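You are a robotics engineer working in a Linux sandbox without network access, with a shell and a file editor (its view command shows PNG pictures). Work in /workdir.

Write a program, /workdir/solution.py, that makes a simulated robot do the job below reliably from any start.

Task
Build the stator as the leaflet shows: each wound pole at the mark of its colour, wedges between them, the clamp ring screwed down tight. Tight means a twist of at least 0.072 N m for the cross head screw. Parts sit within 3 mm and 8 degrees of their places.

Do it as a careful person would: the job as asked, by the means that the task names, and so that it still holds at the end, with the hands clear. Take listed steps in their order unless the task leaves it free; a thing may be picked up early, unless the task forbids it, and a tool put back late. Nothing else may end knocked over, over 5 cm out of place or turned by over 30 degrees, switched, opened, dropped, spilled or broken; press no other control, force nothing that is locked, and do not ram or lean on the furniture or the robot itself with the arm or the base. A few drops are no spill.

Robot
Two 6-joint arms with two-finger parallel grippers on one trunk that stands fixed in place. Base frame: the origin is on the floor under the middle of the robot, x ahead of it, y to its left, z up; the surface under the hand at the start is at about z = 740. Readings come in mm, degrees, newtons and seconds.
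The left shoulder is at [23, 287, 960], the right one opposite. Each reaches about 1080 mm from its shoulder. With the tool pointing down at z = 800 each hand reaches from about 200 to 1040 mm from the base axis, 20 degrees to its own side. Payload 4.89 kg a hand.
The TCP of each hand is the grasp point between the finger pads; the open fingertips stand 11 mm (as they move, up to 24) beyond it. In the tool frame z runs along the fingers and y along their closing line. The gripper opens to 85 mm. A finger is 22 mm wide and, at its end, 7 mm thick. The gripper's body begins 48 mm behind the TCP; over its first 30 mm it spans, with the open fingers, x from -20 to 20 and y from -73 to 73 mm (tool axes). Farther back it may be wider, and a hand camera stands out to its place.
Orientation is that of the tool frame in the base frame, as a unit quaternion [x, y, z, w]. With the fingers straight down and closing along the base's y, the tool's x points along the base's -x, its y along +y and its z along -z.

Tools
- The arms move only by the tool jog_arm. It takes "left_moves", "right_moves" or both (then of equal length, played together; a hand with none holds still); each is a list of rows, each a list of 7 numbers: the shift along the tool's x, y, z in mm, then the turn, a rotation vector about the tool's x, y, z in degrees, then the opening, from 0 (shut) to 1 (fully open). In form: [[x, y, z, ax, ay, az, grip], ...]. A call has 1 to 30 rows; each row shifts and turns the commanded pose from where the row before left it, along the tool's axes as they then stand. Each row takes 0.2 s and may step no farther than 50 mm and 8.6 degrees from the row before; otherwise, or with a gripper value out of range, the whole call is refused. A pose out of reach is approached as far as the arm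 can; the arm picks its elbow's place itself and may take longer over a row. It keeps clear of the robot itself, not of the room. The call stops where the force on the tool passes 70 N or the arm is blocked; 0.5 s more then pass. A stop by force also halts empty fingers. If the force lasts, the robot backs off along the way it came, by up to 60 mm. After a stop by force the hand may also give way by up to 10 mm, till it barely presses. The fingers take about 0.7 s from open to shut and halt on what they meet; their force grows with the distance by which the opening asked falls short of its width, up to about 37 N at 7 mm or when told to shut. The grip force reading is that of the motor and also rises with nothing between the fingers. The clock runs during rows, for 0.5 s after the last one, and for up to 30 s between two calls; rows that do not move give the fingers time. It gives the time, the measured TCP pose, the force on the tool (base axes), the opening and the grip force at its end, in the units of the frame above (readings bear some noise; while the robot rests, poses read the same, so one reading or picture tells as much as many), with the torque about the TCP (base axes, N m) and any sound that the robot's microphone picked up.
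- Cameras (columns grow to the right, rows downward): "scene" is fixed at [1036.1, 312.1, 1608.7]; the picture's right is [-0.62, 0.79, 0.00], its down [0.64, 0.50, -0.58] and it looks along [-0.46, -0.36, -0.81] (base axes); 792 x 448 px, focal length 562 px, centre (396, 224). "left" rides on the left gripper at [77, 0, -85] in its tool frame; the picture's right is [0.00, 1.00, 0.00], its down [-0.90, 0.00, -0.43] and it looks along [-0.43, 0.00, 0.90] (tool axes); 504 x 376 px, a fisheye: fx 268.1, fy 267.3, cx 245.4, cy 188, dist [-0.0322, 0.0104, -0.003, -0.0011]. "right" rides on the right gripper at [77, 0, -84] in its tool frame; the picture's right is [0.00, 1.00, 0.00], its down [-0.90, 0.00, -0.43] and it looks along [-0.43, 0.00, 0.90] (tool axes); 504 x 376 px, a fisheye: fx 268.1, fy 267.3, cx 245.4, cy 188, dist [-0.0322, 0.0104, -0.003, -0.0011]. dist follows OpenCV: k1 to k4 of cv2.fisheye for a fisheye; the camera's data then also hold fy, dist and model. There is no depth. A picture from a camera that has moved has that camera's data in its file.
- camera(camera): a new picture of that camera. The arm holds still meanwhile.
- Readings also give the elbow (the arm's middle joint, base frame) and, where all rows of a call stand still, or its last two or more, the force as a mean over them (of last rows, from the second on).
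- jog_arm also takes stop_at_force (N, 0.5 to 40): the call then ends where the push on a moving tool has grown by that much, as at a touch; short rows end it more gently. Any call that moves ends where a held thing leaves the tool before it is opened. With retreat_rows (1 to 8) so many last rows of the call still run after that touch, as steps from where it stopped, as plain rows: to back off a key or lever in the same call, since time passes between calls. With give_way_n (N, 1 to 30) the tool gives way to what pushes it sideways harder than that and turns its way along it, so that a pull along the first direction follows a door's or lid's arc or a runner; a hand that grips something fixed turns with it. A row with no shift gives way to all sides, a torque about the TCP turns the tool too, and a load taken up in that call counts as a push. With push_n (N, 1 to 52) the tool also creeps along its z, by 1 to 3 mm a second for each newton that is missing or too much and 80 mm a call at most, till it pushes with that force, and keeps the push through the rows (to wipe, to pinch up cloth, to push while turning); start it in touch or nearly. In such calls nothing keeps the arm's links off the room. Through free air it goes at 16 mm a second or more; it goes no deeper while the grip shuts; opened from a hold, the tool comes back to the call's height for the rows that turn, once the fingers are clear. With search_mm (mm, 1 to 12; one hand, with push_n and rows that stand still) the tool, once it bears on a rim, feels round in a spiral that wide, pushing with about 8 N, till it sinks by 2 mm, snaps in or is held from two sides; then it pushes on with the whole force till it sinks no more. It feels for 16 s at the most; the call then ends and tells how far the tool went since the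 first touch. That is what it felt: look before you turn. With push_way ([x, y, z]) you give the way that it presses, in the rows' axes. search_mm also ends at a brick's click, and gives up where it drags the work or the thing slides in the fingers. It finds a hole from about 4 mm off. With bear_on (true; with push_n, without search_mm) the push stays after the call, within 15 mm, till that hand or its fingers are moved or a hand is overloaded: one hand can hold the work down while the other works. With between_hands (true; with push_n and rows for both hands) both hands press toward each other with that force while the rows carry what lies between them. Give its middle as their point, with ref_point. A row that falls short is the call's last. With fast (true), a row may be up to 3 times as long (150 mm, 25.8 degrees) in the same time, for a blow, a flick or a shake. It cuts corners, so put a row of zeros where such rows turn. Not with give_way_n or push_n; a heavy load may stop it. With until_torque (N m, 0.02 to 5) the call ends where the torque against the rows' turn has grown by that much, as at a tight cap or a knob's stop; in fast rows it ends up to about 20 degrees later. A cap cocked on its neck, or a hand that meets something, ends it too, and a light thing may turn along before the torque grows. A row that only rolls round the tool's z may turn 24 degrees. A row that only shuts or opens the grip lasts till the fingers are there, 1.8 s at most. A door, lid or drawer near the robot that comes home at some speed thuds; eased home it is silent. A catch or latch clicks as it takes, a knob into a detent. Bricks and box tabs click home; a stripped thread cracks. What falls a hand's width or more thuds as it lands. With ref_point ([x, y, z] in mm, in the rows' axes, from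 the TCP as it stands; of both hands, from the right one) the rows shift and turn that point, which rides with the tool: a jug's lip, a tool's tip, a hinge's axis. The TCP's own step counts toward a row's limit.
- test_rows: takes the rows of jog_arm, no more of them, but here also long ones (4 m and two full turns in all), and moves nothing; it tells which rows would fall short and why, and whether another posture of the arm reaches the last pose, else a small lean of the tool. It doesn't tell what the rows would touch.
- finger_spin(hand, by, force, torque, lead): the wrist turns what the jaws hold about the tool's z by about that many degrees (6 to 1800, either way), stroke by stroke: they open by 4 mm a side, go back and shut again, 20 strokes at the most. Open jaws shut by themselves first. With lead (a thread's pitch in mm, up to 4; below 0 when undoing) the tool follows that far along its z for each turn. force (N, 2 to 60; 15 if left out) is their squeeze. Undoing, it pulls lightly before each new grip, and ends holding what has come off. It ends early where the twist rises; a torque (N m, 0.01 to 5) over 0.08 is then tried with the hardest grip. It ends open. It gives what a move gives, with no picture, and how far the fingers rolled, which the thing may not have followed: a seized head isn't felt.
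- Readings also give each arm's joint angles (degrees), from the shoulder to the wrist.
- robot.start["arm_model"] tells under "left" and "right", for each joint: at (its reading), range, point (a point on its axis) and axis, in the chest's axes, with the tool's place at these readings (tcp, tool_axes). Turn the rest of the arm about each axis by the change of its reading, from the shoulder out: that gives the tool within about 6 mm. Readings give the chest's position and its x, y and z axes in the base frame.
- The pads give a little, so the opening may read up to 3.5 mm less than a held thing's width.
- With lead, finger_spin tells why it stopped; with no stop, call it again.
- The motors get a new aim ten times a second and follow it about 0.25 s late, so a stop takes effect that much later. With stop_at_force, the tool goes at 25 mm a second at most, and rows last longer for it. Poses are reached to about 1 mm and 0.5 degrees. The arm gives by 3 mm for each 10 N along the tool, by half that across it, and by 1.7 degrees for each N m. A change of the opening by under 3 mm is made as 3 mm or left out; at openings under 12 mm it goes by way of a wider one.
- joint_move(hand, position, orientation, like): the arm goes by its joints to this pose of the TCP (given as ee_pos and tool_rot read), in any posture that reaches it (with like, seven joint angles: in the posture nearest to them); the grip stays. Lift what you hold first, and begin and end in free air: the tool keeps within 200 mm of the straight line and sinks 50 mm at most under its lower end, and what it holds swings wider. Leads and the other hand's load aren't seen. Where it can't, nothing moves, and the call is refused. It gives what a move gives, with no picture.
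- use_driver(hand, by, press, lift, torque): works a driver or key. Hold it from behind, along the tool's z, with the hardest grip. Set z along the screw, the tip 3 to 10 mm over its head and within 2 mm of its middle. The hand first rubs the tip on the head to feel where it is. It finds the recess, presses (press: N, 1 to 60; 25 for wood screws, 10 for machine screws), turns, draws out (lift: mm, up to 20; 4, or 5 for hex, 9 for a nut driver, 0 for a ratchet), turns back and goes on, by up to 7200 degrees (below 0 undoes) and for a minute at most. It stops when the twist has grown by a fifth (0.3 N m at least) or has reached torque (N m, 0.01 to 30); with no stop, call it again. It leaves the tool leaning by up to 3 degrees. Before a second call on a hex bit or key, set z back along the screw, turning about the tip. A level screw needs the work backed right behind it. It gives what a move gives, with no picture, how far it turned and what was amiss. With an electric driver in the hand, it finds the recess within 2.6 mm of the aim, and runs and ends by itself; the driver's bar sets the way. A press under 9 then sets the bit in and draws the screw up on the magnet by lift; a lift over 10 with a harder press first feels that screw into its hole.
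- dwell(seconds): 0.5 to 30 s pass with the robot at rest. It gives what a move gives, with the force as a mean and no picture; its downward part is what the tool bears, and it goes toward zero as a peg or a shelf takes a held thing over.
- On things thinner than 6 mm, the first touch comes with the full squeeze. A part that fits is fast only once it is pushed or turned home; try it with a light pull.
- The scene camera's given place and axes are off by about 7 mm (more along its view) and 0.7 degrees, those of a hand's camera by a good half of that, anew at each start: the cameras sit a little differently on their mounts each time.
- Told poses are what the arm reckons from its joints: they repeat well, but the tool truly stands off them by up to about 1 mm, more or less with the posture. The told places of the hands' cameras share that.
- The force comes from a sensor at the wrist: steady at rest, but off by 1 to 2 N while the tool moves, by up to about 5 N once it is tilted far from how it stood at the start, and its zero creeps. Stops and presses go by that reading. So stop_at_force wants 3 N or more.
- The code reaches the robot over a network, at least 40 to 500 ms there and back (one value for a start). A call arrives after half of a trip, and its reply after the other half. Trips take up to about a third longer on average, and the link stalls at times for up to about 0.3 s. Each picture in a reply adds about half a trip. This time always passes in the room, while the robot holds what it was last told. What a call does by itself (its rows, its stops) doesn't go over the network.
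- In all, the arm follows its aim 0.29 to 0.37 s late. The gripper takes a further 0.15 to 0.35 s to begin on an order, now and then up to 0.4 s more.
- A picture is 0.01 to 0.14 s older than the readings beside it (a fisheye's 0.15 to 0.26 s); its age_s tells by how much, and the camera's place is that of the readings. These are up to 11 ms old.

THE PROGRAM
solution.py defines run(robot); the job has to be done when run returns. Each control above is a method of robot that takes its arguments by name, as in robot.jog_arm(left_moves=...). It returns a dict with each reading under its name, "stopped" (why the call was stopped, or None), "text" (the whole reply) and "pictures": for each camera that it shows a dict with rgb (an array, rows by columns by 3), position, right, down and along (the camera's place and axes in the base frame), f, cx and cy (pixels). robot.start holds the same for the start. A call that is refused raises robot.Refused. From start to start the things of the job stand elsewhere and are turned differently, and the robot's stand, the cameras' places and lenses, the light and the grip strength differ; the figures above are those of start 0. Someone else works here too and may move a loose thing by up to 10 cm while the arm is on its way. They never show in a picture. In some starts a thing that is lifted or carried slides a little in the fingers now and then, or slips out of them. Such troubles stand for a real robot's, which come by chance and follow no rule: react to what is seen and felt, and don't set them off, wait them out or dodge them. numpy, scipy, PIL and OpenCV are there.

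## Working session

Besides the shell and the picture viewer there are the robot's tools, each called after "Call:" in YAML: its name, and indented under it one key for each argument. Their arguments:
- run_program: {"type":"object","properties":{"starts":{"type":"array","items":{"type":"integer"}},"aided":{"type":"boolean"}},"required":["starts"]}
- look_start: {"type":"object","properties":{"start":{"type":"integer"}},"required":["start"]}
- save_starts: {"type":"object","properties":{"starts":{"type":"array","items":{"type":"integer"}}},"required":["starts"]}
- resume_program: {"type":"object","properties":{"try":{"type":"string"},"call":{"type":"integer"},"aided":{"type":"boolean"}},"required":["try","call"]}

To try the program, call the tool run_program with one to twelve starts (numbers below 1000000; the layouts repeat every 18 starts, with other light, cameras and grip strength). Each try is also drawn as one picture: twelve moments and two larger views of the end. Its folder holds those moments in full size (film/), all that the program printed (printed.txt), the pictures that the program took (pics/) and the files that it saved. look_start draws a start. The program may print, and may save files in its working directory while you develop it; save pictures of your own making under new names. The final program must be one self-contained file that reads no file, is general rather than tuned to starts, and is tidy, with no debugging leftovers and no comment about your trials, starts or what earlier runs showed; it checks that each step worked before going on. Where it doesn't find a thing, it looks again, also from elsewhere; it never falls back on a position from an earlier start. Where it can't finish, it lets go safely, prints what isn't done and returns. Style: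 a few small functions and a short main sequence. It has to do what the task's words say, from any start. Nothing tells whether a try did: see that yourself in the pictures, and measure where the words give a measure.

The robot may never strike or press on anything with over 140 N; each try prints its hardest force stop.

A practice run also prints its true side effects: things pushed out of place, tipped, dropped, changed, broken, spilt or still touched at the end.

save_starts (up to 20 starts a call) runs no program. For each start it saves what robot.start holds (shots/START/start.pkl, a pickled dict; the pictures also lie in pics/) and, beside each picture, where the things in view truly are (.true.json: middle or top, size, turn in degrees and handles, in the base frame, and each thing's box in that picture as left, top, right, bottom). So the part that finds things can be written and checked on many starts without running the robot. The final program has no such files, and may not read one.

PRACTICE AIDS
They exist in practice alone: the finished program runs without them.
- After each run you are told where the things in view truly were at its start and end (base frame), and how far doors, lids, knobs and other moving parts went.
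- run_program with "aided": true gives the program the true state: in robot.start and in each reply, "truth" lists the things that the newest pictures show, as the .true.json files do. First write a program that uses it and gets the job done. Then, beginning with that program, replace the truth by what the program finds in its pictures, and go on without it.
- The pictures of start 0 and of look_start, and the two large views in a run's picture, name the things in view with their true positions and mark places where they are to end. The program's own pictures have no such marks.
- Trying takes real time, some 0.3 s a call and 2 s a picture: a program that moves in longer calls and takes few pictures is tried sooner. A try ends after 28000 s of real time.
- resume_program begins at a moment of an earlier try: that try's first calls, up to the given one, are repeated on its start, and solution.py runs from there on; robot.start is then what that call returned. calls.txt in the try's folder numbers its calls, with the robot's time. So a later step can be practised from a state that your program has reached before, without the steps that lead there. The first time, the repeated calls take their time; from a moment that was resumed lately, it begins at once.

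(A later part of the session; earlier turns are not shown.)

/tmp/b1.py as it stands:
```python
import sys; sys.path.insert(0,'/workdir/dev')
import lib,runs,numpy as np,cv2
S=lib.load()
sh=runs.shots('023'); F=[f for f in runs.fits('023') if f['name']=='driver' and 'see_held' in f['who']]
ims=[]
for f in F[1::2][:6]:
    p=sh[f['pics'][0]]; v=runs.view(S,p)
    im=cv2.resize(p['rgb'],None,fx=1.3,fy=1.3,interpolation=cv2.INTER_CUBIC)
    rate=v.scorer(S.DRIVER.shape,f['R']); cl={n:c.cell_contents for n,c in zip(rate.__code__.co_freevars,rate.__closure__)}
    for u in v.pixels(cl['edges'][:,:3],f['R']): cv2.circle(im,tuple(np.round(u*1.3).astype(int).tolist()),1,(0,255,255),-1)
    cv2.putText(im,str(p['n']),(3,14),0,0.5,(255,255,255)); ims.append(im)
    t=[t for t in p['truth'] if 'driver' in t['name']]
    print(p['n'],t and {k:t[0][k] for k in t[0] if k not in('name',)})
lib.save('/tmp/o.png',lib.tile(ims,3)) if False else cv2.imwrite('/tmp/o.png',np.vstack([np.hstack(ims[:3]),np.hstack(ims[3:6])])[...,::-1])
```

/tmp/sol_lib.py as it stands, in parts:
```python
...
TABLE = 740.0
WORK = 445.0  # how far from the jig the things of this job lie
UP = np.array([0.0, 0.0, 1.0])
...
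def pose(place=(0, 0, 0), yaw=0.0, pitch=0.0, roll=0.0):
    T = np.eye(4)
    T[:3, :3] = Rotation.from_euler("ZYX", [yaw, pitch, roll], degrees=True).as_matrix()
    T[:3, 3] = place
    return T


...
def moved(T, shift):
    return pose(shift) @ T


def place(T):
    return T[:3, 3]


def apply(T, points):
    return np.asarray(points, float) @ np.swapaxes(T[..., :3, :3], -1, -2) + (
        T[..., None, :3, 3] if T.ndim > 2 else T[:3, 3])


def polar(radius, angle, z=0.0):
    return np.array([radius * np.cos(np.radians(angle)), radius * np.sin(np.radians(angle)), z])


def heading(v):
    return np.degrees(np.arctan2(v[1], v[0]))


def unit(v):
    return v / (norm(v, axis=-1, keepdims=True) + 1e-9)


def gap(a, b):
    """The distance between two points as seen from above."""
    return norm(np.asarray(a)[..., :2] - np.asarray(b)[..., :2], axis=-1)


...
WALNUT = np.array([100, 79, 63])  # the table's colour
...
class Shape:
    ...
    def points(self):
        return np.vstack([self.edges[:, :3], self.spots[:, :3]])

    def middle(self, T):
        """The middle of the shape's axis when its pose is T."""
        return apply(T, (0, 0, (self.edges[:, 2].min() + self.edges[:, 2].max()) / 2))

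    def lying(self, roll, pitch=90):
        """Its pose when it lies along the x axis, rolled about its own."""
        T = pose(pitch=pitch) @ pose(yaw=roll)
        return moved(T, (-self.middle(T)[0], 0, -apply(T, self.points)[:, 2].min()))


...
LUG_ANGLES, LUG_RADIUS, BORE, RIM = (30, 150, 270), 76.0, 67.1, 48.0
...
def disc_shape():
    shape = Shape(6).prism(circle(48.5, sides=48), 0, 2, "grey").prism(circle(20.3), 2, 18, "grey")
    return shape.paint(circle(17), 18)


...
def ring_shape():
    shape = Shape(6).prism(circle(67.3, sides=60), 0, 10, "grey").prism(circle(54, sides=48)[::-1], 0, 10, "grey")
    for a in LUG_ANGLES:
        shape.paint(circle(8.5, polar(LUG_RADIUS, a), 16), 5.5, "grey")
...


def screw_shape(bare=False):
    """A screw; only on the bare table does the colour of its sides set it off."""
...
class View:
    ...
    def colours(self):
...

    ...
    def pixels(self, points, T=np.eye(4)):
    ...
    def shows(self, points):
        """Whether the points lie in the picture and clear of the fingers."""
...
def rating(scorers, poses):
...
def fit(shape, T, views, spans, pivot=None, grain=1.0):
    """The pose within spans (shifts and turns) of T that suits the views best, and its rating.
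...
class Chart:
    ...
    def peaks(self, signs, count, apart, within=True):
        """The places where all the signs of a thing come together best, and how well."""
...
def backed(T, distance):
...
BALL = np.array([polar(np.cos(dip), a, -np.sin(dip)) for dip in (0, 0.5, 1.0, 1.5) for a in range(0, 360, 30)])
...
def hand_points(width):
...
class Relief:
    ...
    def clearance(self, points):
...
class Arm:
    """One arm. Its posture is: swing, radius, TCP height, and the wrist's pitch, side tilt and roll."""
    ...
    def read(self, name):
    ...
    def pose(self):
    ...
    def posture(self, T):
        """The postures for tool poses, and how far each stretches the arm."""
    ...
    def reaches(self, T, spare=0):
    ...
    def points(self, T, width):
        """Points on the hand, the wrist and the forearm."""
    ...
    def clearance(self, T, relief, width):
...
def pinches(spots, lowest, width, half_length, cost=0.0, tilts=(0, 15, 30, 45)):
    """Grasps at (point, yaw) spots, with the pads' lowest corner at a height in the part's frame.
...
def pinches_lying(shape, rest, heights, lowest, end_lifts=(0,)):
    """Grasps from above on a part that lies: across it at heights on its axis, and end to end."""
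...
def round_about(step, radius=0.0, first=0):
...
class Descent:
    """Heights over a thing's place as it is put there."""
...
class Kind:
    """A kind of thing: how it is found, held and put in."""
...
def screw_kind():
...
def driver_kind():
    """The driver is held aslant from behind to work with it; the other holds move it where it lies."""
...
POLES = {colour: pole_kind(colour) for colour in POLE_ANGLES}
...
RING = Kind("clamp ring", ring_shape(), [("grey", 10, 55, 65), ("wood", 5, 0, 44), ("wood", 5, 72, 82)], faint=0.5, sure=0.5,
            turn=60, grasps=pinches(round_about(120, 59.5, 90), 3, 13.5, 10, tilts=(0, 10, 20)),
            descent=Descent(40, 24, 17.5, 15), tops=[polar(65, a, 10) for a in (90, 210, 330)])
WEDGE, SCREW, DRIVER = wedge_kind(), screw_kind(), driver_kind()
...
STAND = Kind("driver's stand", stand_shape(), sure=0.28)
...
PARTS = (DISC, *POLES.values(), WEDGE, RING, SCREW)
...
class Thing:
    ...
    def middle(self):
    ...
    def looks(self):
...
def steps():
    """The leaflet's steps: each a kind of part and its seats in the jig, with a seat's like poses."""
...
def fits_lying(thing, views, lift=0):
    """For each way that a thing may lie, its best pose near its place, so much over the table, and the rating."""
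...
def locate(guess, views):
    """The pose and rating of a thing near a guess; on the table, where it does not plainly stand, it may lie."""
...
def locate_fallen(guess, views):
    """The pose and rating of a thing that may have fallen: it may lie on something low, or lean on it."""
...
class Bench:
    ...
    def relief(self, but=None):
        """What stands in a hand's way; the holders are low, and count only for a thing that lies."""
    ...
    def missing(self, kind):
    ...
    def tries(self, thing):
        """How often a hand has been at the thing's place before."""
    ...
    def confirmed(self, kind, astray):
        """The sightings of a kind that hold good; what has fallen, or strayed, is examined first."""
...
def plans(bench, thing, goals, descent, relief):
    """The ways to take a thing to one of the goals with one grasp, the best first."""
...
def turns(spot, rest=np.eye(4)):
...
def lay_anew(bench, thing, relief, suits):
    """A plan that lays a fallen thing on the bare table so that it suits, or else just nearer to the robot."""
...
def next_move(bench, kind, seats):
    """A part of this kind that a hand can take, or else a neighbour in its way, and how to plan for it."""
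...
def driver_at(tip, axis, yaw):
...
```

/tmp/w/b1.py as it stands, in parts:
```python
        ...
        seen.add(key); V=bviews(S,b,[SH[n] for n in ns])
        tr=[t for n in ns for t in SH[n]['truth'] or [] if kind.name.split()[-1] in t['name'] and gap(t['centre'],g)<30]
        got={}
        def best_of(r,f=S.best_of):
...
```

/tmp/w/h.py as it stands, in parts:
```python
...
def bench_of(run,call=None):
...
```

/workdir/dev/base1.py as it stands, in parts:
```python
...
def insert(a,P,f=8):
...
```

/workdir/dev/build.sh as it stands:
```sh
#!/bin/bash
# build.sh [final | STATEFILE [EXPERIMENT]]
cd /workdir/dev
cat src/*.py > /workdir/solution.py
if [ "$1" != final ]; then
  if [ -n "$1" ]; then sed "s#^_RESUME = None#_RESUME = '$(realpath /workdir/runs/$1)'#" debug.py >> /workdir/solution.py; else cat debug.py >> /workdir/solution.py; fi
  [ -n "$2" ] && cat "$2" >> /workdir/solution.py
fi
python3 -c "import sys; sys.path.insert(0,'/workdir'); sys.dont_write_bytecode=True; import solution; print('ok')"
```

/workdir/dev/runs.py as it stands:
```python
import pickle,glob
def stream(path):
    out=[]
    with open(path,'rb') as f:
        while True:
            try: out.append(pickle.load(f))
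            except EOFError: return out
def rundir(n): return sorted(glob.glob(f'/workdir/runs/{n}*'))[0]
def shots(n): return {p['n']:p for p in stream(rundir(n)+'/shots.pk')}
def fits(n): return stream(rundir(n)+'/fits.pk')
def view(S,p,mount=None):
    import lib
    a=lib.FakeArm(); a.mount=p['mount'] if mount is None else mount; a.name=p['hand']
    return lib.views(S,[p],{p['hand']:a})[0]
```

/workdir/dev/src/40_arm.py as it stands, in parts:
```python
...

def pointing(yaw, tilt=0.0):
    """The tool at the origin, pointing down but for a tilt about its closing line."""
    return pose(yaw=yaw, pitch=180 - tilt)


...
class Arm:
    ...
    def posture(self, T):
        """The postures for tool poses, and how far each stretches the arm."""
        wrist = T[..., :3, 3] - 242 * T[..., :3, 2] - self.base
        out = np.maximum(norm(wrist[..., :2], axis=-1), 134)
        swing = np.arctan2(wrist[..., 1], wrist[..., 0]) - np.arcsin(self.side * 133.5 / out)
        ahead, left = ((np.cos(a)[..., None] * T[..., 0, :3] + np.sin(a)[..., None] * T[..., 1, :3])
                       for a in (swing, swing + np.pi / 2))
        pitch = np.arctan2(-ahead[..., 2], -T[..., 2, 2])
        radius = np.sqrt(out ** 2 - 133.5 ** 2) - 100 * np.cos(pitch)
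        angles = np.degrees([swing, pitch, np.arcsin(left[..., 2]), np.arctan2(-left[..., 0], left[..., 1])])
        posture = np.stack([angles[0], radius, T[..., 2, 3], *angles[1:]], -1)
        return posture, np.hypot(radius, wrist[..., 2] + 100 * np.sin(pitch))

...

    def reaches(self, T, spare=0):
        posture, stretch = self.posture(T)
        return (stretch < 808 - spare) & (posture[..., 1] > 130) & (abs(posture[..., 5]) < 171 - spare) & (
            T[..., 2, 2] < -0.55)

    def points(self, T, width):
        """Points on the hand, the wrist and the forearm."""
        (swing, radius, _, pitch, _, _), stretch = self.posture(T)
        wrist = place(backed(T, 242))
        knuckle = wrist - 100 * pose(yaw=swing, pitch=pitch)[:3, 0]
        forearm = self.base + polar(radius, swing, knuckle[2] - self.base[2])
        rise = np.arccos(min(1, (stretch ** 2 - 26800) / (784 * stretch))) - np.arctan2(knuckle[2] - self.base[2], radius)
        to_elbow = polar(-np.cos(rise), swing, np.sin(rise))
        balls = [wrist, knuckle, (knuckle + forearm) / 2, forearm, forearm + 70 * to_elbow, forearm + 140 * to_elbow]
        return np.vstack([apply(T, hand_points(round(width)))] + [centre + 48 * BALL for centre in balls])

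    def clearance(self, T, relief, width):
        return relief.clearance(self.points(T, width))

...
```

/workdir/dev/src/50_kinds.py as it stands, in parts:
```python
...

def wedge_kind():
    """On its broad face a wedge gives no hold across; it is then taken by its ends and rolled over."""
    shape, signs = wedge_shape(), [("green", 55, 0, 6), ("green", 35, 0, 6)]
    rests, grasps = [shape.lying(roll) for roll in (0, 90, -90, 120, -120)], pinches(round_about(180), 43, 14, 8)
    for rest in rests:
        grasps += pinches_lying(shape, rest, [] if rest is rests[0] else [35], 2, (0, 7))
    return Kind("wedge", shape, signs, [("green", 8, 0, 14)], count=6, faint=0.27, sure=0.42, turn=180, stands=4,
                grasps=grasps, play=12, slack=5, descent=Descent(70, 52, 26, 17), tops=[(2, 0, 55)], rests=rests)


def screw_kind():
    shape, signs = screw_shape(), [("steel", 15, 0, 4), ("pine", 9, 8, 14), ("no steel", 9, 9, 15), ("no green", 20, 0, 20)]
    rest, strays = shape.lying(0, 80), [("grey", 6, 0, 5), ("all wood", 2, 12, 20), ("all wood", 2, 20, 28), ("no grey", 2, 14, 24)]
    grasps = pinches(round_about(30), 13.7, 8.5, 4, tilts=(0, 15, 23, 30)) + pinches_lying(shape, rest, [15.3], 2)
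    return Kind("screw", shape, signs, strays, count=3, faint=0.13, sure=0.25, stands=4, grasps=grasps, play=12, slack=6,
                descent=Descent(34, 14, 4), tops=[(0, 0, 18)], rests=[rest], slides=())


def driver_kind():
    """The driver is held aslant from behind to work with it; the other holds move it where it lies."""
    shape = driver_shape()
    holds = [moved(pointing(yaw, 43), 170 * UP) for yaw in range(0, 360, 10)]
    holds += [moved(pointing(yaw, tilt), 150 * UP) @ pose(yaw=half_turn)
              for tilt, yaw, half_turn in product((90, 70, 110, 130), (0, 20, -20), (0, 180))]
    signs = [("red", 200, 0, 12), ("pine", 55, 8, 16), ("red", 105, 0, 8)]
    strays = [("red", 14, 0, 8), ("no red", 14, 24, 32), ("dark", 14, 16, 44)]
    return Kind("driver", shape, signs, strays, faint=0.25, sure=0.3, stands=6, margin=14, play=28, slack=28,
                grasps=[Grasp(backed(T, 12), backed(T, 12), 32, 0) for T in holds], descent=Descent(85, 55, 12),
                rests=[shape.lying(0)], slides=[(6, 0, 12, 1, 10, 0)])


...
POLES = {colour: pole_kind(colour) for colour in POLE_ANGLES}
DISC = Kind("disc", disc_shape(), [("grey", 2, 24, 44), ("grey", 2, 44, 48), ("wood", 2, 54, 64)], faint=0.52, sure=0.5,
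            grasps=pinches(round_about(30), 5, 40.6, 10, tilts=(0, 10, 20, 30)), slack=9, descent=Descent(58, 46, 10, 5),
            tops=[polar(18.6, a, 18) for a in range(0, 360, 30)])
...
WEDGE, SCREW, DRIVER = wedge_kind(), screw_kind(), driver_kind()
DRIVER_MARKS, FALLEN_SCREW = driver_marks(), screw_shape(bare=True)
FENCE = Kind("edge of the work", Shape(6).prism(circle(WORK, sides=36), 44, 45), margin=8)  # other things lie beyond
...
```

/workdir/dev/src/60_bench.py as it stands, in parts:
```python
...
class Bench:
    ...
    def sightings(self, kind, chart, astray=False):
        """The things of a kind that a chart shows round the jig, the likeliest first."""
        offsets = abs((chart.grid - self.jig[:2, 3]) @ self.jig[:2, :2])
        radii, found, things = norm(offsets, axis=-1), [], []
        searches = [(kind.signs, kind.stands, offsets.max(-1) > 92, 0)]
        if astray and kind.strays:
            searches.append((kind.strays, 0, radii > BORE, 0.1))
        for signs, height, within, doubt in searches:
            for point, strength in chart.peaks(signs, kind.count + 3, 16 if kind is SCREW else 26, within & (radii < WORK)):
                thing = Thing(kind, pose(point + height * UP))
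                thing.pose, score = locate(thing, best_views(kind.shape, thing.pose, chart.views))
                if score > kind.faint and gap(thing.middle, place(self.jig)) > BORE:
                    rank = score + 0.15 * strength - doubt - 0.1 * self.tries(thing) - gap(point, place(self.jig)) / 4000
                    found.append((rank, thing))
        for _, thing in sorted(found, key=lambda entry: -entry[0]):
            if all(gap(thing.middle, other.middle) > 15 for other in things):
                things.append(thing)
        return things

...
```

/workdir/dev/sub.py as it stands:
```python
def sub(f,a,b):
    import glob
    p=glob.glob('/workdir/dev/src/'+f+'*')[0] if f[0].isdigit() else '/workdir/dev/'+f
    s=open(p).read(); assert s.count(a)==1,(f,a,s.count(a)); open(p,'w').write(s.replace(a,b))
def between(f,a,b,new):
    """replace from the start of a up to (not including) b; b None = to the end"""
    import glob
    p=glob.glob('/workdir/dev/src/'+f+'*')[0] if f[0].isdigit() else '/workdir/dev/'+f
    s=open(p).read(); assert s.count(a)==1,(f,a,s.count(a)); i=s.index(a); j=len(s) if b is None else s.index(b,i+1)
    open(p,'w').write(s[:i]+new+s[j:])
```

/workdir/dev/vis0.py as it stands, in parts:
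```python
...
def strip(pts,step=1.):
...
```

```bash
cd /workdir; cat > /tmp/w/ed7.py <<'E'
import sys; sys.path.insert(0,'/workdir/dev')
from sub import *
between('60','def fits_lying','def locate(guess','''def fits_lying(thing, views, lift=0, grain=1.0):
    """For each way that a thing may lie, its best pose near its place, so much over the table, and the rating."""
    span, spot = min(20, thing.looks.edges[:, 2].max() * 0.6), np.r_[thing.middle[:2], TABLE + lift]
    spans = (span, span, 0, 0, 0, 180)
    return [fit(thing.looks, moved(rest, spot), views, spans, grain=grain) for rest in thing.kind.rests]


''')
between('60','def locate_fallen','class Bench','''def locate_fallen(guess, views):
    """The pose and rating of a thing that may have fallen: it may lie on something low, or lean on it."""
    kind, fallen = guess.kind, Thing(guess.kind, pose(np.r_[guess.middle[:2], TABLE]))
    shape, fits = fallen.looks, []
    grain = max(1, np.ptp(shape.points, axis=0).max() / GRAIN)
    for lift in (0, 8, 16):
        fits += fits_lying(fallen, views, lift, grain)
    for lift in {0, 8, kind.stands}:
        fits.append(fit(shape, moved(fallen.pose, lift * UP), views, (15, 15, 0, 0, 0, kind.turn), grain=grain))
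    starts = [T for T, _ in sorted(fits, key=lambda result: -result[1])[:4]]
    starts += [T @ pose(2 * shape.middle(np.eye(4)), roll=180) for T in starts if kind.rests]
    for start, (lean, doubt) in product(starts, ((0, 0.02), (24, 0.1 if kind is SCREW else 0.06))):
        roll = 0 if len(kind.rests) == 1 and start[2, 2] < 0.9 else lean  # a round thing shows no roll
        pivot = pose(shape.middle(start), heading(start[:3, 2]))
        T, score = fit(shape, start, views, (4, 4, 8, roll, lean, 5), pivot, grain)
        fits.append((T, score - doubt))
    lifts = [apply(T, shape.points)[:, 2].min() - TABLE for T, _ in fits]
    return best_of((T, score - 0.03 * (lift > 6)) for (T, score), lift in zip(fits, lifts) if lift > -3)


GRAIN = 50
''')
E
python3 /tmp/w/ed7.py; dev/build.sh; cd /tmp/w; sed -i "s/gap(t\['centre'\],g)<30/gap(t['centre'],g)<30 and 'cross scr' not in t['name'] or kind is DRIVER and 'driver' in t['name']/" b1.py; (OMP_NUM_THREADS=1 timeout 400 python3 b1.py 048_start5009 044_start4037 > b1a.txt 2>&1 &  OMP_NUM_THREADS=1 timeout 400 python3 b1.py 044_start4034 044_start4043 > b1b.txt 2>&1; wait); cut -c1-200 b1a.txt b1b.txt
```

```text
ok
5009 58 driver ([893.0, -71.0, 752.0], 101) | L 0.62 [2, 4, 4] t90 | Z 0.61 [2, 4, 4] t90 | F 0.62 [2, 4, 1] t88 -> F 3s
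5009 63 driver ([455.0, -263.0, 752.0], 101) | L 0.65 [3, -1, 4] t90 | Z 0.64 [4, 0, 1] t90 | F 0.64 [4, 0, 0] t87 -> L 3s
5009 78 driver ([887.0, -28.0, 755.0], 0) | L 0.59 [0, 2, 1] t90 | Z 0.59 [0, 2, 0] t90 | F 0.59 [-1, 2, -3] t87 -> F 3s
5009 152 driver ([841.0, -219.0, 755.0], 22) | L 0.58 [-1, -1, 1] t90 | Z 0.59 [-2, -2, -4] t90 | F 0.57 [-1, -1, -3] t87 -> L 3s
4037 42 red pole ([768.0, 26.0, 756.0], 90) | L 0.61 [-1, 1, 0] t90 | Z 0.59 [-1, 1, 0] t90 | F 0.55 [-1, 1, 0] t92 -> L 35s
4037 81 blue pole ([424.0, -114.0, 768.0], 0) | L 0.52 [0, 0, 2] t0 | Z 0.51 [0, 0, 2] t0 | F 0.47 [0, 0, 2] t0 -> L 32s
4037 86 blue pole ([978.0, 20.0, 768.0], 0) | L 0.54 [0, 2, 2] t0 | Z 0.52 [0, 2, 2] t0 | F 0.49 [0, 2, 2] t0 -> L 35s
4037 121 wedge ([541.0, 105.0, 753.0], 74) | L 0.63 [0, 1, 2] t90 | Z 0.62 [0, 1, 0] t90 | F 0.69 [0, 2, 0] t73 -> F 17s
4037 131 wedge ([606.0, -66.0, 751.0], 80) | L 0.60 [-1, -3, 2] t90 | Z 0.60 [-2, -3, -1] t90 | F 0.66 [1, 0, 0] t82 -> F 18s
4037 156 wedge ([419.0, -118.0, 745.0], 90) | L 0.82 [1, 0, 0] t90 | Z 0.81 [1, 0, 1] t90 | F 0.77 [1, 0, 1] t90 -> L 17s
4037 203 wedge ([517.0, 32.0, 759.0], 120) | L 0.51 [0, 0, -9] t90 | Z 0.51 [1, -1, -14] t90 | F 0.50 [0, -1, -1] t116 -> L 12s
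4037 292 clamp ring ([501.0, -206.0, 745.0], 0) | L 0.81 [-15, 0, 0] t0 | Z 0.83 [0, 0, 1] t0 | F 0.79 [0, 0, 1] t0 -> Z 2s
4037 305 screw None | L 0.44 [584, -11, 744] t80 | Z 0.44 [579, -9, 743] t0 | F 0.41 [579, -8, 741] t10 -> L 1s
4037 333 screw ([555.0, 75.0, 753.0], 0) | L 0.52 [0, 2, 0] t0 | Z 0.52 [0, 2, 2] t0 | F 0.46 [0, 1, 2] t8 -> L 1s
4034 20 disc ([986.0, 60.0, 749.0], 0) | L 0.85 [0, -1, 0] t0 | Z 0.85 [0, -1, 1] t0 | F 0.81 [0, -1, 1] t1 -> L 1s
4034 35 red pole ([723.0, -34.0, 756.0], 90) | L 0.71 [-2, 1, 0] t90 | Z 0.70 [-2, 1, 0] t90 | F 0.67 [-2, 1, 0] t92 -> L 41s
4034 52 yellow pole ([723.0, 17.0, 756.0], 90) | L 0.68 [0, 0, 0] t90 | Z 0.66 [0, 0, -1] t90 | F 0.65 [2, 1, -2] t88 -> L 37s
4034 57 yellow pole ([673.0, -139.0, 768.0], 0) | L 0.58 [-1, 0, 2] t0 | Z 0.56 [-1, 0, 1] t0 | F 0.52 [-1, 0, 1] t0 -> L 37s
4034 74 blue pole ([707.0, 142.0, 768.0], 0) | L 0.50 [-1, -1, 2] t0 | Z 0.48 [-1, -1, 2] t0 | F 0.44 [-1, -1, 2] t0 -> L 33s
4034 109 wedge ([787.0, -282.0, 761.0], 90) | L 0.81 [-1, 0, 0] t90 | Z 0.79 [-1, 0, 0] t90 | F 0.75 [-1, 0, 0] t90 -> L 23s
4034 114 wedge ([661.0, 115.0, 767.0], 0) | L 0.72 [-1, -1, 0] t0 | Z 0.71 [-1, -1, 0] t0 | F 0.67 [-1, -1, 0] t0 -> L 15s
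4034 119 wedge ([743.0, -169.0, 747.0], 90) | L 0.77 [-1, 0, 0] t90 | Z 0.75 [-1, 0, 1] t90 | F 0.71 [-1, 0, 1] t90 -> L 19s
4034 163 wedge ([702.0, -221.0, 751.0], 90) | L 0.72 [-7, -1, -1] t90 | Z 0.70 [-6, -1, -2] t90 | F 0.74 [-1, 1, -2] t90 -> F 20s
4034 166 wedge ([855.0, -272.0, 745.0], 90) | L 0.71 [-1, 0, 0] t90 | Z 0.69 [-1, 0, 1] t90 | F 0.66 [-1, 0, 1] t89 -> L 18s
4034 174 wedge ([677.0, 94.0, 745.0], 90) | L 0.75 [-1, -1, 0] t90 | Z 0.74 [-1, -1, -1] t90 | F 0.71 [0, -1, -1] t90 -> L 13s
4034 317 screw None | L 0.39 [748, -255, 749] t0 | Z 0.43 [748, -253, 744] t180 | F 0.38 [748, -256, 745] t2 -> [748, -255, 747] t0 1s
4043 20 disc ([985.0, 194.0, 749.0], 0) | L 0.86 [-1, 3, 0] t0 | Z 0.85 [-1, 3, 0] t0 | F 0.81 [-1, 3, 0] t0 -> L 1s
4043 51 yellow pole ([770.0, 125.0, 756.0], 90) | L 0.72 [-1, 2, 0] t90 | Z 0.71 [-1, 2, 2] t90 | F 0.69 [-1, 2, 2] t90 -> L 40s
4043 79 blue pole ([879.0, 407.0, 756.0], 90) | L 0.47 [0, 4, 0] t90 | Z 0.46 [0, 4, 1] t90 | F 0.46 [0, 4, 3] t86 -> L 37s
4043 113 blue pole ([661.0, 218.0, 768.0], 0) | L 0.45 [0, 2, 2] t0 | Z 0.44 [0, 2, 4] t0 | F 0.41 [0, 2, 4] t1 -> L 35s
4043 126 wedge ([781.0, -98.0, 745.0], 90) | L 0.77 [1, 0, 0] t90 | Z 0.76 [1, 0, 2] t90 | F 0.73 [1, 0, 2] t91 -> L 17s
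```

```bash
cd /workdir; python3 - <<'E'
import sys; sys.path.insert(0,'/workdir/dev')
from sub import *
sub('60','/ GRAIN)','/ 55)')
sub('60','''

GRAIN = 50
''','\n')
E
dev/build.sh; cat > /tmp/w/r2.py <<'E'
from h import *
run,call=sys.argv[1],int(sys.argv[2])
b=bench_of(run,call); d=b.driver; st=place(b.stand.pose); rng=np.random.default_rng(0)
seats=turns(st,pose(6*UP)); rel=b.relief(but=d); ok=0; n=0
def to_stand(t): return next(plans(b,t,seats,DRIVER.descent,rel),None)
others=KDTree(np.vstack([t.points[:,:2] for t in b.fixed if t is not d]))
while n<24:
    way=unit((place(b.jig)-st)*(1,1,0)); tip=st+way*rng.uniform(0,140)+rng.normal(0,25,3)*(1,1,0); h=rng.uniform(-180,180)
    d.pose=pose((tip[0],tip[1],746),h,87)
    if others.query(d.points[:,:2])[0].min()<3 or gap(d.points,st).min()<18 or gap(d.points,place(b.jig)).min()<90: continue
    n+=1; t0=time.time(); p=to_stand(d); k='direct'
    if not p: p=lay_anew(b,d,rel,to_stand); k='anew'
    ok+=bool(p); print(np.round(apply(d.pose,(0,0,150))),round(h),k if p else 'NONE',p and np.round(p.arm.posture(d.pose@p.grasp.before)[0]),f'{time.time()-t0:.0f}s',flush=True)
print(ok,n)
E
cd /tmp/w; (OMP_NUM_THREADS=1 timeout 400 python3 r2.py 045_start5009 423 > b1a.txt 2>&1 &  OMP_NUM_THREADS=1 timeout 400 python3 r2.py 045_start5012 437 > b1b.txt 2>&1; wait); cut -c1-200 b1a.txt b1b.txt
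```

```text
ok
[850.  -5. 754.] 113 anew [-16. 731. 765. -11. -13. -50.] 0s
[906. -63. 754.] 83 anew [  8. 763. 765.  -7.  22.  73.] 0s
[1015.  -68.  754.] 54 NONE None 0s
[1033. -289.  754.] -51 NONE None 0s
[838.  27. 754.] 120 anew [-14. 702. 765. -12. -12. -45.] 0s
[ 937. -283.  754.] -59 anew [  6. 746. 765. -10. -21. 117.] 0s
[ 958. -266.  754.] -72 anew [  2. 800. 766.  -1.  -3. 105.] 0s
[ 828. -217.  754.] -142 NONE None 0s
[1079. -134.  754.] 0 NONE None 0s
[885.   8. 754.] 82 anew [-14. 791. 765.  -2. -17. -84.] 0s
[807.  11. 754.] 116 direct [ 34. 789. 764.   8. -43.  79.] 0s
[963. -45. 754.] 84 NONE None 0s
[916. -25. 754.] 93 anew [ 11. 801. 765.  -3.  23.  82.] 0s
[ 808. -243.  754.] -156 NONE None 0s
[1024. -266.  754.] -31 anew [  5. 799. 765. -19. -13. -34.] 0s
[1027.  -79.  754.] 19 NONE None 0s
[ 978. -289.  754.] -43 anew [  4. 762. 765. -16. -17. 135.] 0s
[ 933. -292.  754.] -69 NONE None 0s
[828.  17. 754.] 112 anew [-15. 702. 765. -11. -13. -51.] 0s
[ 988. -306.  754.] -121 NONE None 0s
[1043. -117.  754.] 3 NONE None 0s
[853. -51. 754.] 108 anew [-19. 759. 765. -10. -14. -52.] 0s
[878.   8. 754.] 107 anew [-14. 757. 765.  -9. -14. -58.] 0s
[ 846. -262.  754.] -130 anew [  3. 701. 766.   2.  -2.  47.] 0s
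14 24
[847. 266. 754.] 113 anew [  4. 652. 765.  -6. -16. -70.] 0s
[795. 157. 754.] 157 direct [ -5. 496. 764. -43. -12. 167.] 0s
[893. 263. 754.] 82 anew [ -3. 738. 766.  -0.   3. -95.] 0s
[793.  82. 754.] 173 anew [-16. 629. 765. -17.   3.   9.] 0s
[839. 228. 754.] 116 anew [  1. 646. 765.  -7. -15. -64.] 0s
[792.  49. 754.] -156 anew [-21. 667. 765. -12.  12.  44.] 0s
[814. 206. 754.] 148 direct [  2. 504. 764. -38. -23. 153.] 0s
[864. 228. 754.] 112 anew [  1. 674. 765.  -6. -16. -67.] 0s
[827. 219. 754.] 130 direct [  7. 540. 764. -27. -36. 131.] 0s
[761.  21. 754.] -154 direct [ -32.  614.  764.  -27.   36. -130.] 0s
[825. 213. 754.] 111 anew [ -0. 640. 765.  -6. -16. -68.] 0s
[834. 245. 754.] 108 direct [ 12. 600. 764.  -6. -44.  99.] 0s
[756. 243. 754.] 149 anew [ -0. 537. 765. -15.  -9. -29.] 0s
[745.  19. 754.] -149 direct [ -33.  616.  764.  -22.   39. -123.] 0s
[865.  53. 754.] -139 anew [ 21. 754. 765. -16.   6.  19.] 0s
[746. 141. 754.] 149 direct [ -5. 455. 764. -41. -18. 160.] 0s
[795. 172. 754.] 156 direct [ -4. 491. 764. -42. -14. 165.] 0s
[738.  82. 754.] -166 direct [ -26.  528.  764.  -36.   27. -148.] 0s
[844. 224. 754.] 91 anew [  1. 681. 765.  -0. -17. -90.] 0s
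[988.  20. 754.] -57 NONE None 0s
[853. 222. 754.] 117 anew [  0. 660. 765.  -8. -15. -62.] 0s
[757. 187. 754.] 149 direct [  0. 452. 764. -39. -21. 156.] 0s
[760. 126. 754.] -178 direct [ -18.  497.  764.  -42.   13. -166.] 0s
[814.  50. 754.] -140 anew [ 24. 792. 766.   3.  -1.  16.] 0s
23 24
```

```bash
cd /workdir; python3 - <<'E'
import sys; sys.path.insert(0,'/workdir/dev')
from sub import *
sub('50','product((90, 70, 110, 130), (0, 20, -20), (0, 180))]','product((90, 70, 110, 55, 130), (0, 18, -18, 36, -36), (0, 180))]')
E
dev/build.sh; cd /tmp/w; (OMP_NUM_THREADS=1 timeout 400 python3 r2.py 045_start5009 423 > b1a.txt 2>&1 &  OMP_NUM_THREADS=1 timeout 400 python3 r2.py 045_start5000 485 > b1b.txt 2>&1; wait); grep -h 'NONE\|^[0-9]' b1a.txt b1b.txt
```

```text
ok
[1015.  -68.  754.] 54 NONE None 0s
[1033. -289.  754.] -51 NONE None 0s
[ 828. -217.  754.] -142 NONE None 0s
[1079. -134.  754.] 0 NONE None 0s
[963. -45. 754.] 84 NONE None 0s
[ 808. -243.  754.] -156 NONE None 0s
[1027.  -79.  754.] 19 NONE None 0s
[ 933. -292.  754.] -69 NONE None 0s
[ 988. -306.  754.] -121 NONE None 0s
[1043. -117.  754.] 3 NONE None 0s
14 24
[1017. -121.  754.] 54 NONE None 0s
[1082. -187.  754.] 0 NONE None 0s
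[ 915. -353.  754.] -84 NONE None 1s
[966. -98. 754.] 84 NONE None 1s
[ 811. -295.  754.] -156 NONE None 1s
[1030. -131.  754.] 19 NONE None 0s
[ 990. -359.  754.] -121 NONE None 1s
[1046. -169.  754.] 3 NONE None 0s
16 24
```

```bash
cd /workdir; python3 - <<'E'
import sys; sys.path.insert(0,'/workdir/dev')
from sub import *
sub('50','product((90, 70, 110, 55, 130), (0, 18, -18, 36, -36), (0, 180))]','product((90, 70, 110, 130), (0, 20, -20), (0, 180))]')
E
dev/build.sh; cat > /tmp/w/r3.py <<'E'
# things moved by up to 10 cm: is there a plan?
from h import *
rng=np.random.default_rng(0); import collections
SH=np.array([[23,287,960],[23,-287,960]])
cnt=collections.Counter()
for run in sys.argv[2:]:
    sts=[(int(l[1:].split()[0]),l.split('STATE ')[1].strip()) for l in open(runs.rundir(run)+'/log.txt') if 'STATE' in l]
    for kind,seats in steps():
        if kind.name.split()[-1] not in sys.argv[1].split(','): continue
        c=[c for c,n in sts if n==kind.name]
        if not c: continue
        b=bench_of(run,c[0]); seats=[[b.jig@T for T in s] for s in seats]
        for t in [t for t in b.loose if t.kind is kind]:
            T0=t.pose.copy(); others=KDTree(np.vstack([o.points[:,:2] for o in b.fixed+b.loose+b.holders if o is not t])); n=0
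            for _ in range(200):
                t.pose=moved(T0,polar(rng.uniform(40,100),rng.uniform(0,360)))@pose(yaw=rng.uniform(-30,30))
                dist=norm(SH-t.middle,axis=1).min()
                if dist>1080 or others.query(t.points[:,:2])[0].min()<8 or gap(t.points,place(b.jig)).min()<95: continue
                n+=1; t0=time.time()
                try: keep=b.loose; b.loose=[o for o in keep if o is t or o.kind is not kind]+[Thing(STAND,moved(o.pose,(0,0,0))) for o in keep if o is not t and o.kind is kind]; th,ch=next_move(b,kind,sum(seats,[])); res='ok' if th is t else 'aside'
                except Failure: res='NONE'
                b.loose=keep; cnt[kind.name,res]+=1
                if res!='ok': print(run,kind.name,np.round(t.middle),round(heading(t.pose[:,0])),round(dist),res,f'{time.time()-t0:.0f}s',flush=True)
                if n>=(12 if kind.count==1 else 4): break
            t.pose=T0
print(sorted(cnt.items()))
E
cd /tmp/w; (OMP_NUM_THREADS=1 timeout 500 python3 r3.py disc,ring 045_start5000 045_start5009 045_start5010 045_start5012 045_start5013 043_start3002 043_start3033 043_start3034 043_start3057 043_start3064 043_start2006 > b1a.txt 2>&1 &  OMP_NUM_THREADS=1 timeout 500 python3 r3.py pole 045_start5000 045_start5001 045_start5009 045_start5010 045_start5012 045_start5013 043_start3002 043_start3034 > b1b.txt 2>&1; wait); cat b1a.txt b1b.txt
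```

```text
ok
045_start5010 disc [969. 125. 749.] 10 983 NONE 0s
045_start5010 disc [989. 132. 749.] -15 1001 NONE 0s
045_start5010 disc [973. 125. 749.] -8 987 NONE 0s
045_start5013 disc [993. 150. 749.] 22 1002 NONE 0s
045_start5013 disc [997. 101. 749.] 30 1014 NONE 0s
045_start5013 disc [1018.  127.  749.] 22 1029 NONE 0s
045_start5013 disc [995. 117. 749.] -18 1009 NONE 0s
043_start3033 disc [977. 107. 749.] -13 993 NONE 0s
043_start3033 disc [1004.   97.  749.] -2 1021 NONE 0s
043_start3064 disc [1026.   56.  749.] 8 1051 NONE 0s
043_start3064 disc [1027.   27.  749.] -24 1058 NONE 0s
043_start3064 disc [1024.   40.  749.] 10 1052 NONE 0s
043_start3064 disc [1016.    3.  749.] 15 1054 NONE 0s
043_start3064 disc [1015.    3.  749.] 9 1053 NONE 0s
043_start3064 disc [1019.  129.  749.] -4 1030 NONE 0s
043_start3064 disc [1056.  112.  749.] 28 1069 NONE 0s
043_start3064 disc [1019.  111.  749.] 23 1033 NONE 0s
[(('clamp ring', 'ok'), 120), (('disc', 'NONE'), 17), (('disc', 'ok'), 105)]
045_start5000 blue pole [1075. -174.  770.] -104 1075 NONE 2s
Traceback (most recent call last):
  File "/tmp/w/r3.py", line 20, in <module>
    try: keep=b.loose; b.loose=[o for o in keep if o is t or o.kind is not kind]+[Thing(STAND,moved(o.pose,(0,0,0))) for o in keep if o is not t and o.kind is kind]; th,ch=next_move(b,kind,sum(seats,[])); res='ok' if th is t else 'aside'
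                                                                                                                                                                            ~~~~~~~~~^^^^^^^^^^^^^^^^^^^^^^
  File "/tmp/sol_lib.py", line 1163, in next_move
    if thing.kind not in (kind, WEDGE, SCREW) and gap(place(thing.pose), spot) < 120 and aside():
                                                                                         ~~~~~^^
  File "/tmp/sol_lib.py", line 1161, in aside
    return detour(bench, thing, bench.relief(but=thing), lambda stop: gap(place(stop.pose), spot) > 130)
  File "/tmp/sol_lib.py", line 1122, in detour
    for plan in plans(bench, thing, goals, SET_DOWN, relief) if goals else ():
                ^^^^^^^^^^^^^^^^^^^^^^^^^^^^^^^^^^^^^^^^^^^^^^^^^^^^^^^^^^^^^
  File "/tmp/sol_lib.py", line 1077, in plans
    takes = thing.pose @ [grasp.before for grasp in kind.grasps]
            ~~~~~~~~~~~^~~~~~~~~~~~~~~~~~~~~~~~~~~~~~~~~~~~~~~~~
ValueError: matmul: Input operand 1 has a mismatch in its core dimension 0, with gufunc signature (n?,k),(k,m?)->(n?,m?) (size 0 is different from 4)
```

```bash
cd /workdir; python3 - <<'E'
import sys; sys.path.insert(0,'/workdir/dev')
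from sub import *
sub('50','grasps=pinches(round_about(30), 5, 40.6, 10, tilts=(0, 10, 20, 30))','grasps=pinches(round_about(10), 5, 40.6, 10, tilts=(0, 10, 20, 30, 38, 45, 52))')
s=open('/tmp/w/r3.py').read()
s=s.replace("b.loose=[o for o in keep if o is t or o.kind is not kind]+[Thing(STAND,moved(o.pose,(0,0,0))) for o in keep if o is not t and o.kind is kind]","b.loose=[o for o in keep if o is t or o.kind is not kind]+[Thing(POLES['red'] if kind is not POLES['red'] else POLES['blue'],o.pose) for o in keep if o is not t and o.kind is kind]")
open('/tmp/w/r3.py','w').write(s)
E
dev/build.sh; cd /tmp/w; (OMP_NUM_THREADS=1 timeout 500 python3 r3.py disc 045_start5000 045_start5009 045_start5010 045_start5012 045_start5013 043_start3002 043_start3033 043_start3034 043_start3057 043_start3064 043_start2006 > b1a.txt 2>&1 &  OMP_NUM_THREADS=1 timeout 500 python3 r3.py pole 045_start5000 045_start5001 045_start5009 045_start5010 045_start5012 045_start5013 043_start3002 043_start3034 > b1b.txt 2>&1; wait); cat b1a.txt b1b.txt
```

```text
ok
043_start3064 disc [1002.  135.  749.] 7 1013 NONE 0s
[(('disc', 'NONE'), 1), (('disc', 'ok'), 116)]
Traceback (most recent call last):
  File "/tmp/w/r3.py", line 3, in <module>
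    rng=np.random.default_rng(0); import collections
        ^^
NameError: name 'np' is not defined
```

```bash
cd /tmp/w; OMP_NUM_THREADS=1 timeout 500 python3 r3.py pole 045_start5000 045_start5001 045_start5009 045_start5010 045_start5012 045_start5013 043_start3002 043_start3034 > b1b.txt 2>&1; cat b1b.txt
```

```text
045_start5000 blue pole [1075. -174.  770.] -104 1075 NONE 2s
045_start5001 blue pole [1025. -169.  770.] -158 1027 aside 2s
045_start5009 blue pole [1056. -108.  770.] -89 1065 NONE 2s
043_start3002 blue pole [1083. -229.  770.] -98 1078 NONE 2s
043_start3002 blue pole [1067. -200.  770.] -77 1065 NONE 2s
[(('blue pole', 'NONE'), 4), (('blue pole', 'aside'), 1), (('blue pole', 'ok'), 59), (('red pole', 'ok'), 64), (('yellow pole', 'ok'), 64)]
```

```bash
cd /workdir; awk 'length>120 {print FILENAME":"FNR": "length": "$0}' dev/src/*.py; python3 -m pyflakes solution.py 2>/dev/null | head; python3 -m pycodestyle --version 2>/dev/null
```

```text
dev/src/20_shapes.py:169: 137:     for radius, z, sides, below, above in ((2.75, 3.3, 48, None, "dark"), (2.75, 15.5, 16, "dark", None), (11.7, 103.2, 24, None, "red"),
dev/src/30_vision.py:117: 121:     colours = np.vstack([view.rgb[tuple(view.pixels(points[view.shows(points)]).astype(int).T[::-1])] for view in views])
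dev/src/40_arm.py:105: 122:         rise = np.arccos(min(1, (stretch ** 2 - 26800) / (784 * stretch))) - np.arctan2(knuckle[2] - self.base[2], radius)
dev/src/50_kinds.py:36: 129:     return [(polar(radius, a), a + quarter) for a in range(first, first + 360, step) for quarter in (90, 270)[:1 + (radius > 0)]]
dev/src/50_kinds.py:95: 124:     shape, signs = screw_shape(), [("steel", 15, 0, 4), ("pine", 9, 8, 14), ("no steel", 9, 9, 15), ("no green", 20, 0, 20)]
dev/src/50_kinds.py:96: 132:     rest, strays = shape.lying(0, 80), [("grey", 6, 0, 5), ("all wood", 2, 12, 20), ("all wood", 2, 20, 28), ("no grey", 2, 14, 24)]
dev/src/50_kinds.py:98: 121:     return Kind("screw", shape, signs, strays, count=3, faint=0.13, sure=0.25, stands=4, grasps=grasps, play=12, slack=6,
dev/src/50_kinds.py:119: 133:             grasps=pinches(round_about(10), 5, 40.6, 10, tilts=(0, 10, 20, 30, 38, 45, 52)), slack=9, descent=Descent(58, 46, 10, 5),
dev/src/50_kinds.py:121: 125: RING = Kind("clamp ring", ring_shape(), [("grey", 10, 55, 65), ("wood", 5, 0, 44), ("wood", 5, 72, 82)], faint=0.5, sure=0.5,
dev/src/60_bench.py:105: 124:             for point, strength in chart.peaks(signs, kind.count + 3, 16 if kind is SCREW else 26, within & (radii < WORK)):
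dev/src/60_bench.py:109: 121:                     rank = score + 0.15 * strength - doubt - 0.1 * self.tries(thing) - gap(point, place(self.jig)) / 4000
dev/src/60_bench.py:140: 124:         self.loose = [thing for kind in PARTS for thing in islice(self.confirmed(kind, kind is astray), self.missing(kind))]
dev/src/80_screws.py:29: 125:         free = [arm.reaches(T, 2) and arm.reaches(moved(T, 20 * UP), -3) and arm.clearance(T, relief, 32) > 5 for T in tools]
dev/src/80_screws.py:71: 137:         poses = [driver_at(tip, stroke.axis, stroke.first - stroke.turn * k / count) @ inv(helds[k]) for k in range(first + 1, last + 1)]
```

```bash
cd /workdir; cp -r dev/src /tmp/src_before_tidy; cat > /tmp/w/ed8.py <<'E'
import sys; sys.path.insert(0,'/workdir/dev')
from sub import *
sub('20','''    for radius, z, sides, below, above in ((2.75, 3.3, 48, None, "dark"), (2.75, 15.5, 16, "dark", None), (11.7, 103.2, 24, None, "red"),
                                           (11.9, 125.7, 36, "red", "dark"), (16, 187.7, 72, "dark", "red")):
''','''    borders = [(2.75, 3.3, 48, None, "dark"), (2.75, 15.5, 16, "dark", None), (11.7, 103.2, 24, None, "red"),
               (11.9, 125.7, 36, "red", "dark"), (16, 187.7, 72, "dark", "red")]
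    for radius, z, sides, below, above in borders:
''')
sub('30','''    colours = np.vstack([view.rgb[tuple(view.pixels(points[view.shows(points)]).astype(int).T[::-1])] for view in views])
    gains = WALNUT / np.median(colours, 0)
''','''    colours = []
    for view in views:
        columns, rows = view.pixels(points[view.shows(points)]).astype(int).T
        colours.append(view.rgb[rows, columns])
    gains = WALNUT / np.median(np.vstack(colours), 0)
''')
sub('40','''def pointing(yaw''','''UPPER_ARM, FOREARM, STRETCH = 425.0, 392.0, 808.0  # the long links, and how far they may be stretched
OFFSET, KNUCKLE, HAND = 133.5, 100.0, 242.0  # the wrist's links: sideways, onward and out to the TCP


def pointing(yaw''')
between('40','''        wrist = T[..., :3, 3] - 242''','''    def reaches''','''        wrist = T[..., :3, 3] - HAND * T[..., :3, 2] - self.base
        out = np.maximum(norm(wrist[..., :2], axis=-1), OFFSET + 0.5)
        swing = np.arctan2(wrist[..., 1], wrist[..., 0]) - np.arcsin(self.side * OFFSET / out)
        ahead, left = ((np.cos(a)[..., None] * T[..., 0, :3] + np.sin(a)[..., None] * T[..., 1, :3])
                       for a in (swing, swing + np.pi / 2))
        pitch = np.arctan2(-ahead[..., 2], -T[..., 2, 2])
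        radius = np.sqrt(out ** 2 - OFFSET ** 2) - KNUCKLE * np.cos(pitch)
        angles = np.degrees([swing, pitch, np.arcsin(left[..., 2]), np.arctan2(-left[..., 0], left[..., 1])])
        posture = np.stack([angles[0], radius, T[..., 2, 3], *angles[1:]], -1)
        return posture, np.hypot(radius, wrist[..., 2] + KNUCKLE * np.sin(pitch))

    def tool_at(self, posture):
        swing, radius, height, pitch, tilt, roll = posture
        wrist = (radius + KNUCKLE * np.cos(np.radians(pitch)), self.side * OFFSET, 0)
        T = pose(self.base, swing) @ pose(wrist, 0, pitch, tilt) @ pose(yaw=roll) @ pointing(0) @ pose((0, 0, HAND))
        T[2, 3] = height
        return T

''')
sub('40','''        return (stretch < 808 - spare) & (posture[..., 1] > 130) & (abs(posture[..., 5]) < 171 - spare) & (
            T[..., 2, 2] < -0.55)
''','''        radius, roll, down = posture[..., 1], posture[..., 5], -T[..., 2, 2]
        return (stretch < STRETCH - spare) & (radius > 130) & (abs(roll) < 171 - spare) & (down > 0.55)
''')
between('40','''        wrist = place(backed(T, 242))''','''    def clearance(self, T, relief''','''        wrist = place(backed(T, HAND))
        knuckle = wrist - KNUCKLE * pose(yaw=swing, pitch=pitch)[:3, 0]
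        forearm = self.base + polar(radius, swing, knuckle[2] - self.base[2])
        bend = np.arccos(min(1, (stretch ** 2 + FOREARM ** 2 - UPPER_ARM ** 2) / (2 * FOREARM * stretch)))
        rise = bend - np.arctan2(knuckle[2] - self.base[2], radius)
        to_elbow = polar(-np.cos(rise), swing, np.sin(rise))
        balls = [wrist, knuckle, (knuckle + forearm) / 2, forearm, forearm + 70 * to_elbow, forearm + 140 * to_elbow]
        return np.vstack([apply(T, hand_points(round(width)))] + [centre + 48 * BALL for centre in balls])

''')
sub('50','''    return [(polar(radius, a), a + quarter) for a in range(first, first + 360, step) for quarter in (90, 270)[:1 + (radius > 0)]]
''','''    """Spots to pinch at, all round a circle or its centre, with the fingers closing along its radius."""
    quarters = (90, 270) if radius else (90,)
    return [(polar(radius, a), a + quarter) for a in range(first, first + 360, step) for quarter in quarters]
''')
between('50','def screw_kind','def driver_kind','''def screw_kind():
    shape = screw_shape()
    signs = [("steel", 15, 0, 4), ("pine", 9, 8, 14), ("no steel", 9, 9, 15), ("no green", 20, 0, 20)]
    strays = [("grey", 6, 0, 5), ("all wood", 2, 12, 20), ("all wood", 2, 20, 28), ("no grey", 2, 14, 24)]
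    rest = shape.lying(0, 80)
    grasps = pinches(round_about(30), 13.7, 8.5, 4, tilts=(0, 15, 23, 30)) + pinches_lying(shape, rest, [15.3], 2)
    return Kind("screw", shape, signs, strays, count=3, faint=0.13, sure=0.25, stands=4, grasps=grasps, play=12,
                slack=6, descent=Descent(34, 14, 4), tops=[(0, 0, 18)], rests=[rest], slides=())


''')
sub('50','''def wedge_kind():''','''def disc_kind():
    signs = [("grey", 2, 24, 44), ("grey", 2, 44, 48), ("wood", 2, 54, 64)]
    grasps = pinches(round_about(10), 5, 40.6, 10, tilts=(0, 10, 20, 30, 38, 45, 52))
    return Kind("disc", disc_shape(), signs, faint=0.52, sure=0.5, grasps=grasps, slack=9,
                descent=Descent(58, 46, 10, 5), tops=[polar(18.6, a, 18) for a in range(0, 360, 30)])


def ring_kind():
    signs = [("grey", 10, 55, 65), ("wood", 5, 0, 44), ("wood", 5, 72, 82)]
    grasps = pinches(round_about(120, 59.5, 90), 3, 13.5, 10, tilts=(0, 10, 20))
    return Kind("clamp ring", ring_shape(), signs, faint=0.5, sure=0.5, turn=60, grasps=grasps,
                descent=Descent(40, 24, 17.5, 15), tops=[polar(65, a, 10) for a in (90, 210, 330)])


def wedge_kind():''')
between('50','DISC = Kind("disc"','DRIVER_MARKS, FALLEN','''DISC, WEDGE, RING, SCREW, DRIVER = disc_kind(), wedge_kind(), ring_kind(), screw_kind(), driver_kind()
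''')
sub('60','''        radii, found, things = norm(offsets, axis=-1), [], []
        searches = [(kind.signs, kind.stands, offsets.max(-1) > 92, 0)]
        if astray and kind.strays:
            searches.append((kind.strays, 0, radii > BORE, 0.1))
        for signs, height, within, doubt in searches:
            for point, strength in chart.peaks(signs, kind.count + 3, 16 if kind is SCREW else 26, within & (radii < WORK)):
''','''        radii, found, things = norm(offsets, axis=-1), [], []
        searches = [(kind.signs, kind.stands, (offsets.max(-1) > 92) & (radii < WORK), 0)]
        if astray and kind.strays:
            searches.append((kind.strays, 0, (radii > BORE) & (radii < WORK), 0.1))
        for signs, height, within, doubt in searches:
            for point, strength in chart.peaks(signs, kind.count + 3, 16 if kind is SCREW else 26, within):
''')
sub('60','''                    rank = score + 0.15 * strength - doubt - 0.1 * self.tries(thing) - gap(point, place(self.jig)) / 4000
                    found.append((rank, thing))
''','''                    against = doubt + 0.1 * self.tries(thing) + gap(point, place(self.jig)) / 4000
                    found.append((score + 0.15 * strength - against, thing))
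''')
sub('60','''        self.loose = [thing for kind in PARTS for thing in islice(self.confirmed(kind, kind is astray), self.missing(kind))]
''','''        self.loose = [thing for kind in PARTS
                      for thing in islice(self.confirmed(kind, kind is astray), self.missing(kind))]
''')
sub('80','''        free = [arm.reaches(T, 2) and arm.reaches(moved(T, 20 * UP), -3) and arm.clearance(T, relief, 32) > 5 for T in tools]
''','''        free = [arm.reaches(T, 2) and arm.reaches(moved(T, 20 * UP), -3) and arm.clearance(T, relief, 32) > 5
                for T in tools]
''')
sub('80','''        poses = [driver_at(tip, stroke.axis, stroke.first - stroke.turn * k / count) @ inv(helds[k]) for k in range(first + 1, last + 1)]
''','''        poses = [driver_at(tip, stroke.axis, stroke.first - stroke.turn * k / count) @ inv(helds[k])
                 for k in range(first + 1, last + 1)]
''')
E
python3 /tmp/w/ed8.py; dev/build.sh; awk 'length>120 {print FILENAME":"FNR": "length": "$0}' dev/src/*.py; python3 -c "print(425**2-392**2)"
cat > /tmp/w/cmp.py <<'E'
import glob,numpy as np,types
def mod(d):
    m=types.ModuleType('m'); import sys; sys.modules['m']=m; exec(''.join(open(f).read() for f in sorted(glob.glob(d+'/*.py'))),m.__dict__); return m
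A,B=mod('/tmp/src_before_tidy'),mod('/workdir/dev/src')
class R: start={}
rng=np.random.default_rng(0); e=0
for n in ('left','right'):
    a,b=A.Arm(R,n),B.Arm(R,n)
    for _ in range(200):
        p=np.array([rng.uniform(-40,40),rng.uniform(200,800),rng.uniform(760,1100),*rng.uniform(-40,40,2),rng.uniform(-170,170)])
        T=a.tool_at(p); e=max(e,abs(T-b.tool_at(p)).max(),abs(a.posture(T)[0]-b.posture(T)[0]).max()); assert a.reaches(T)==b.reaches(T)
        if a.reaches(T): e=max(e,abs(a.points(T,30)-b.points(T,30)).max()/100)
print(e)
E
python3 /tmp/w/cmp.py
```

```text
ok
26961
0.002123411710970231
```

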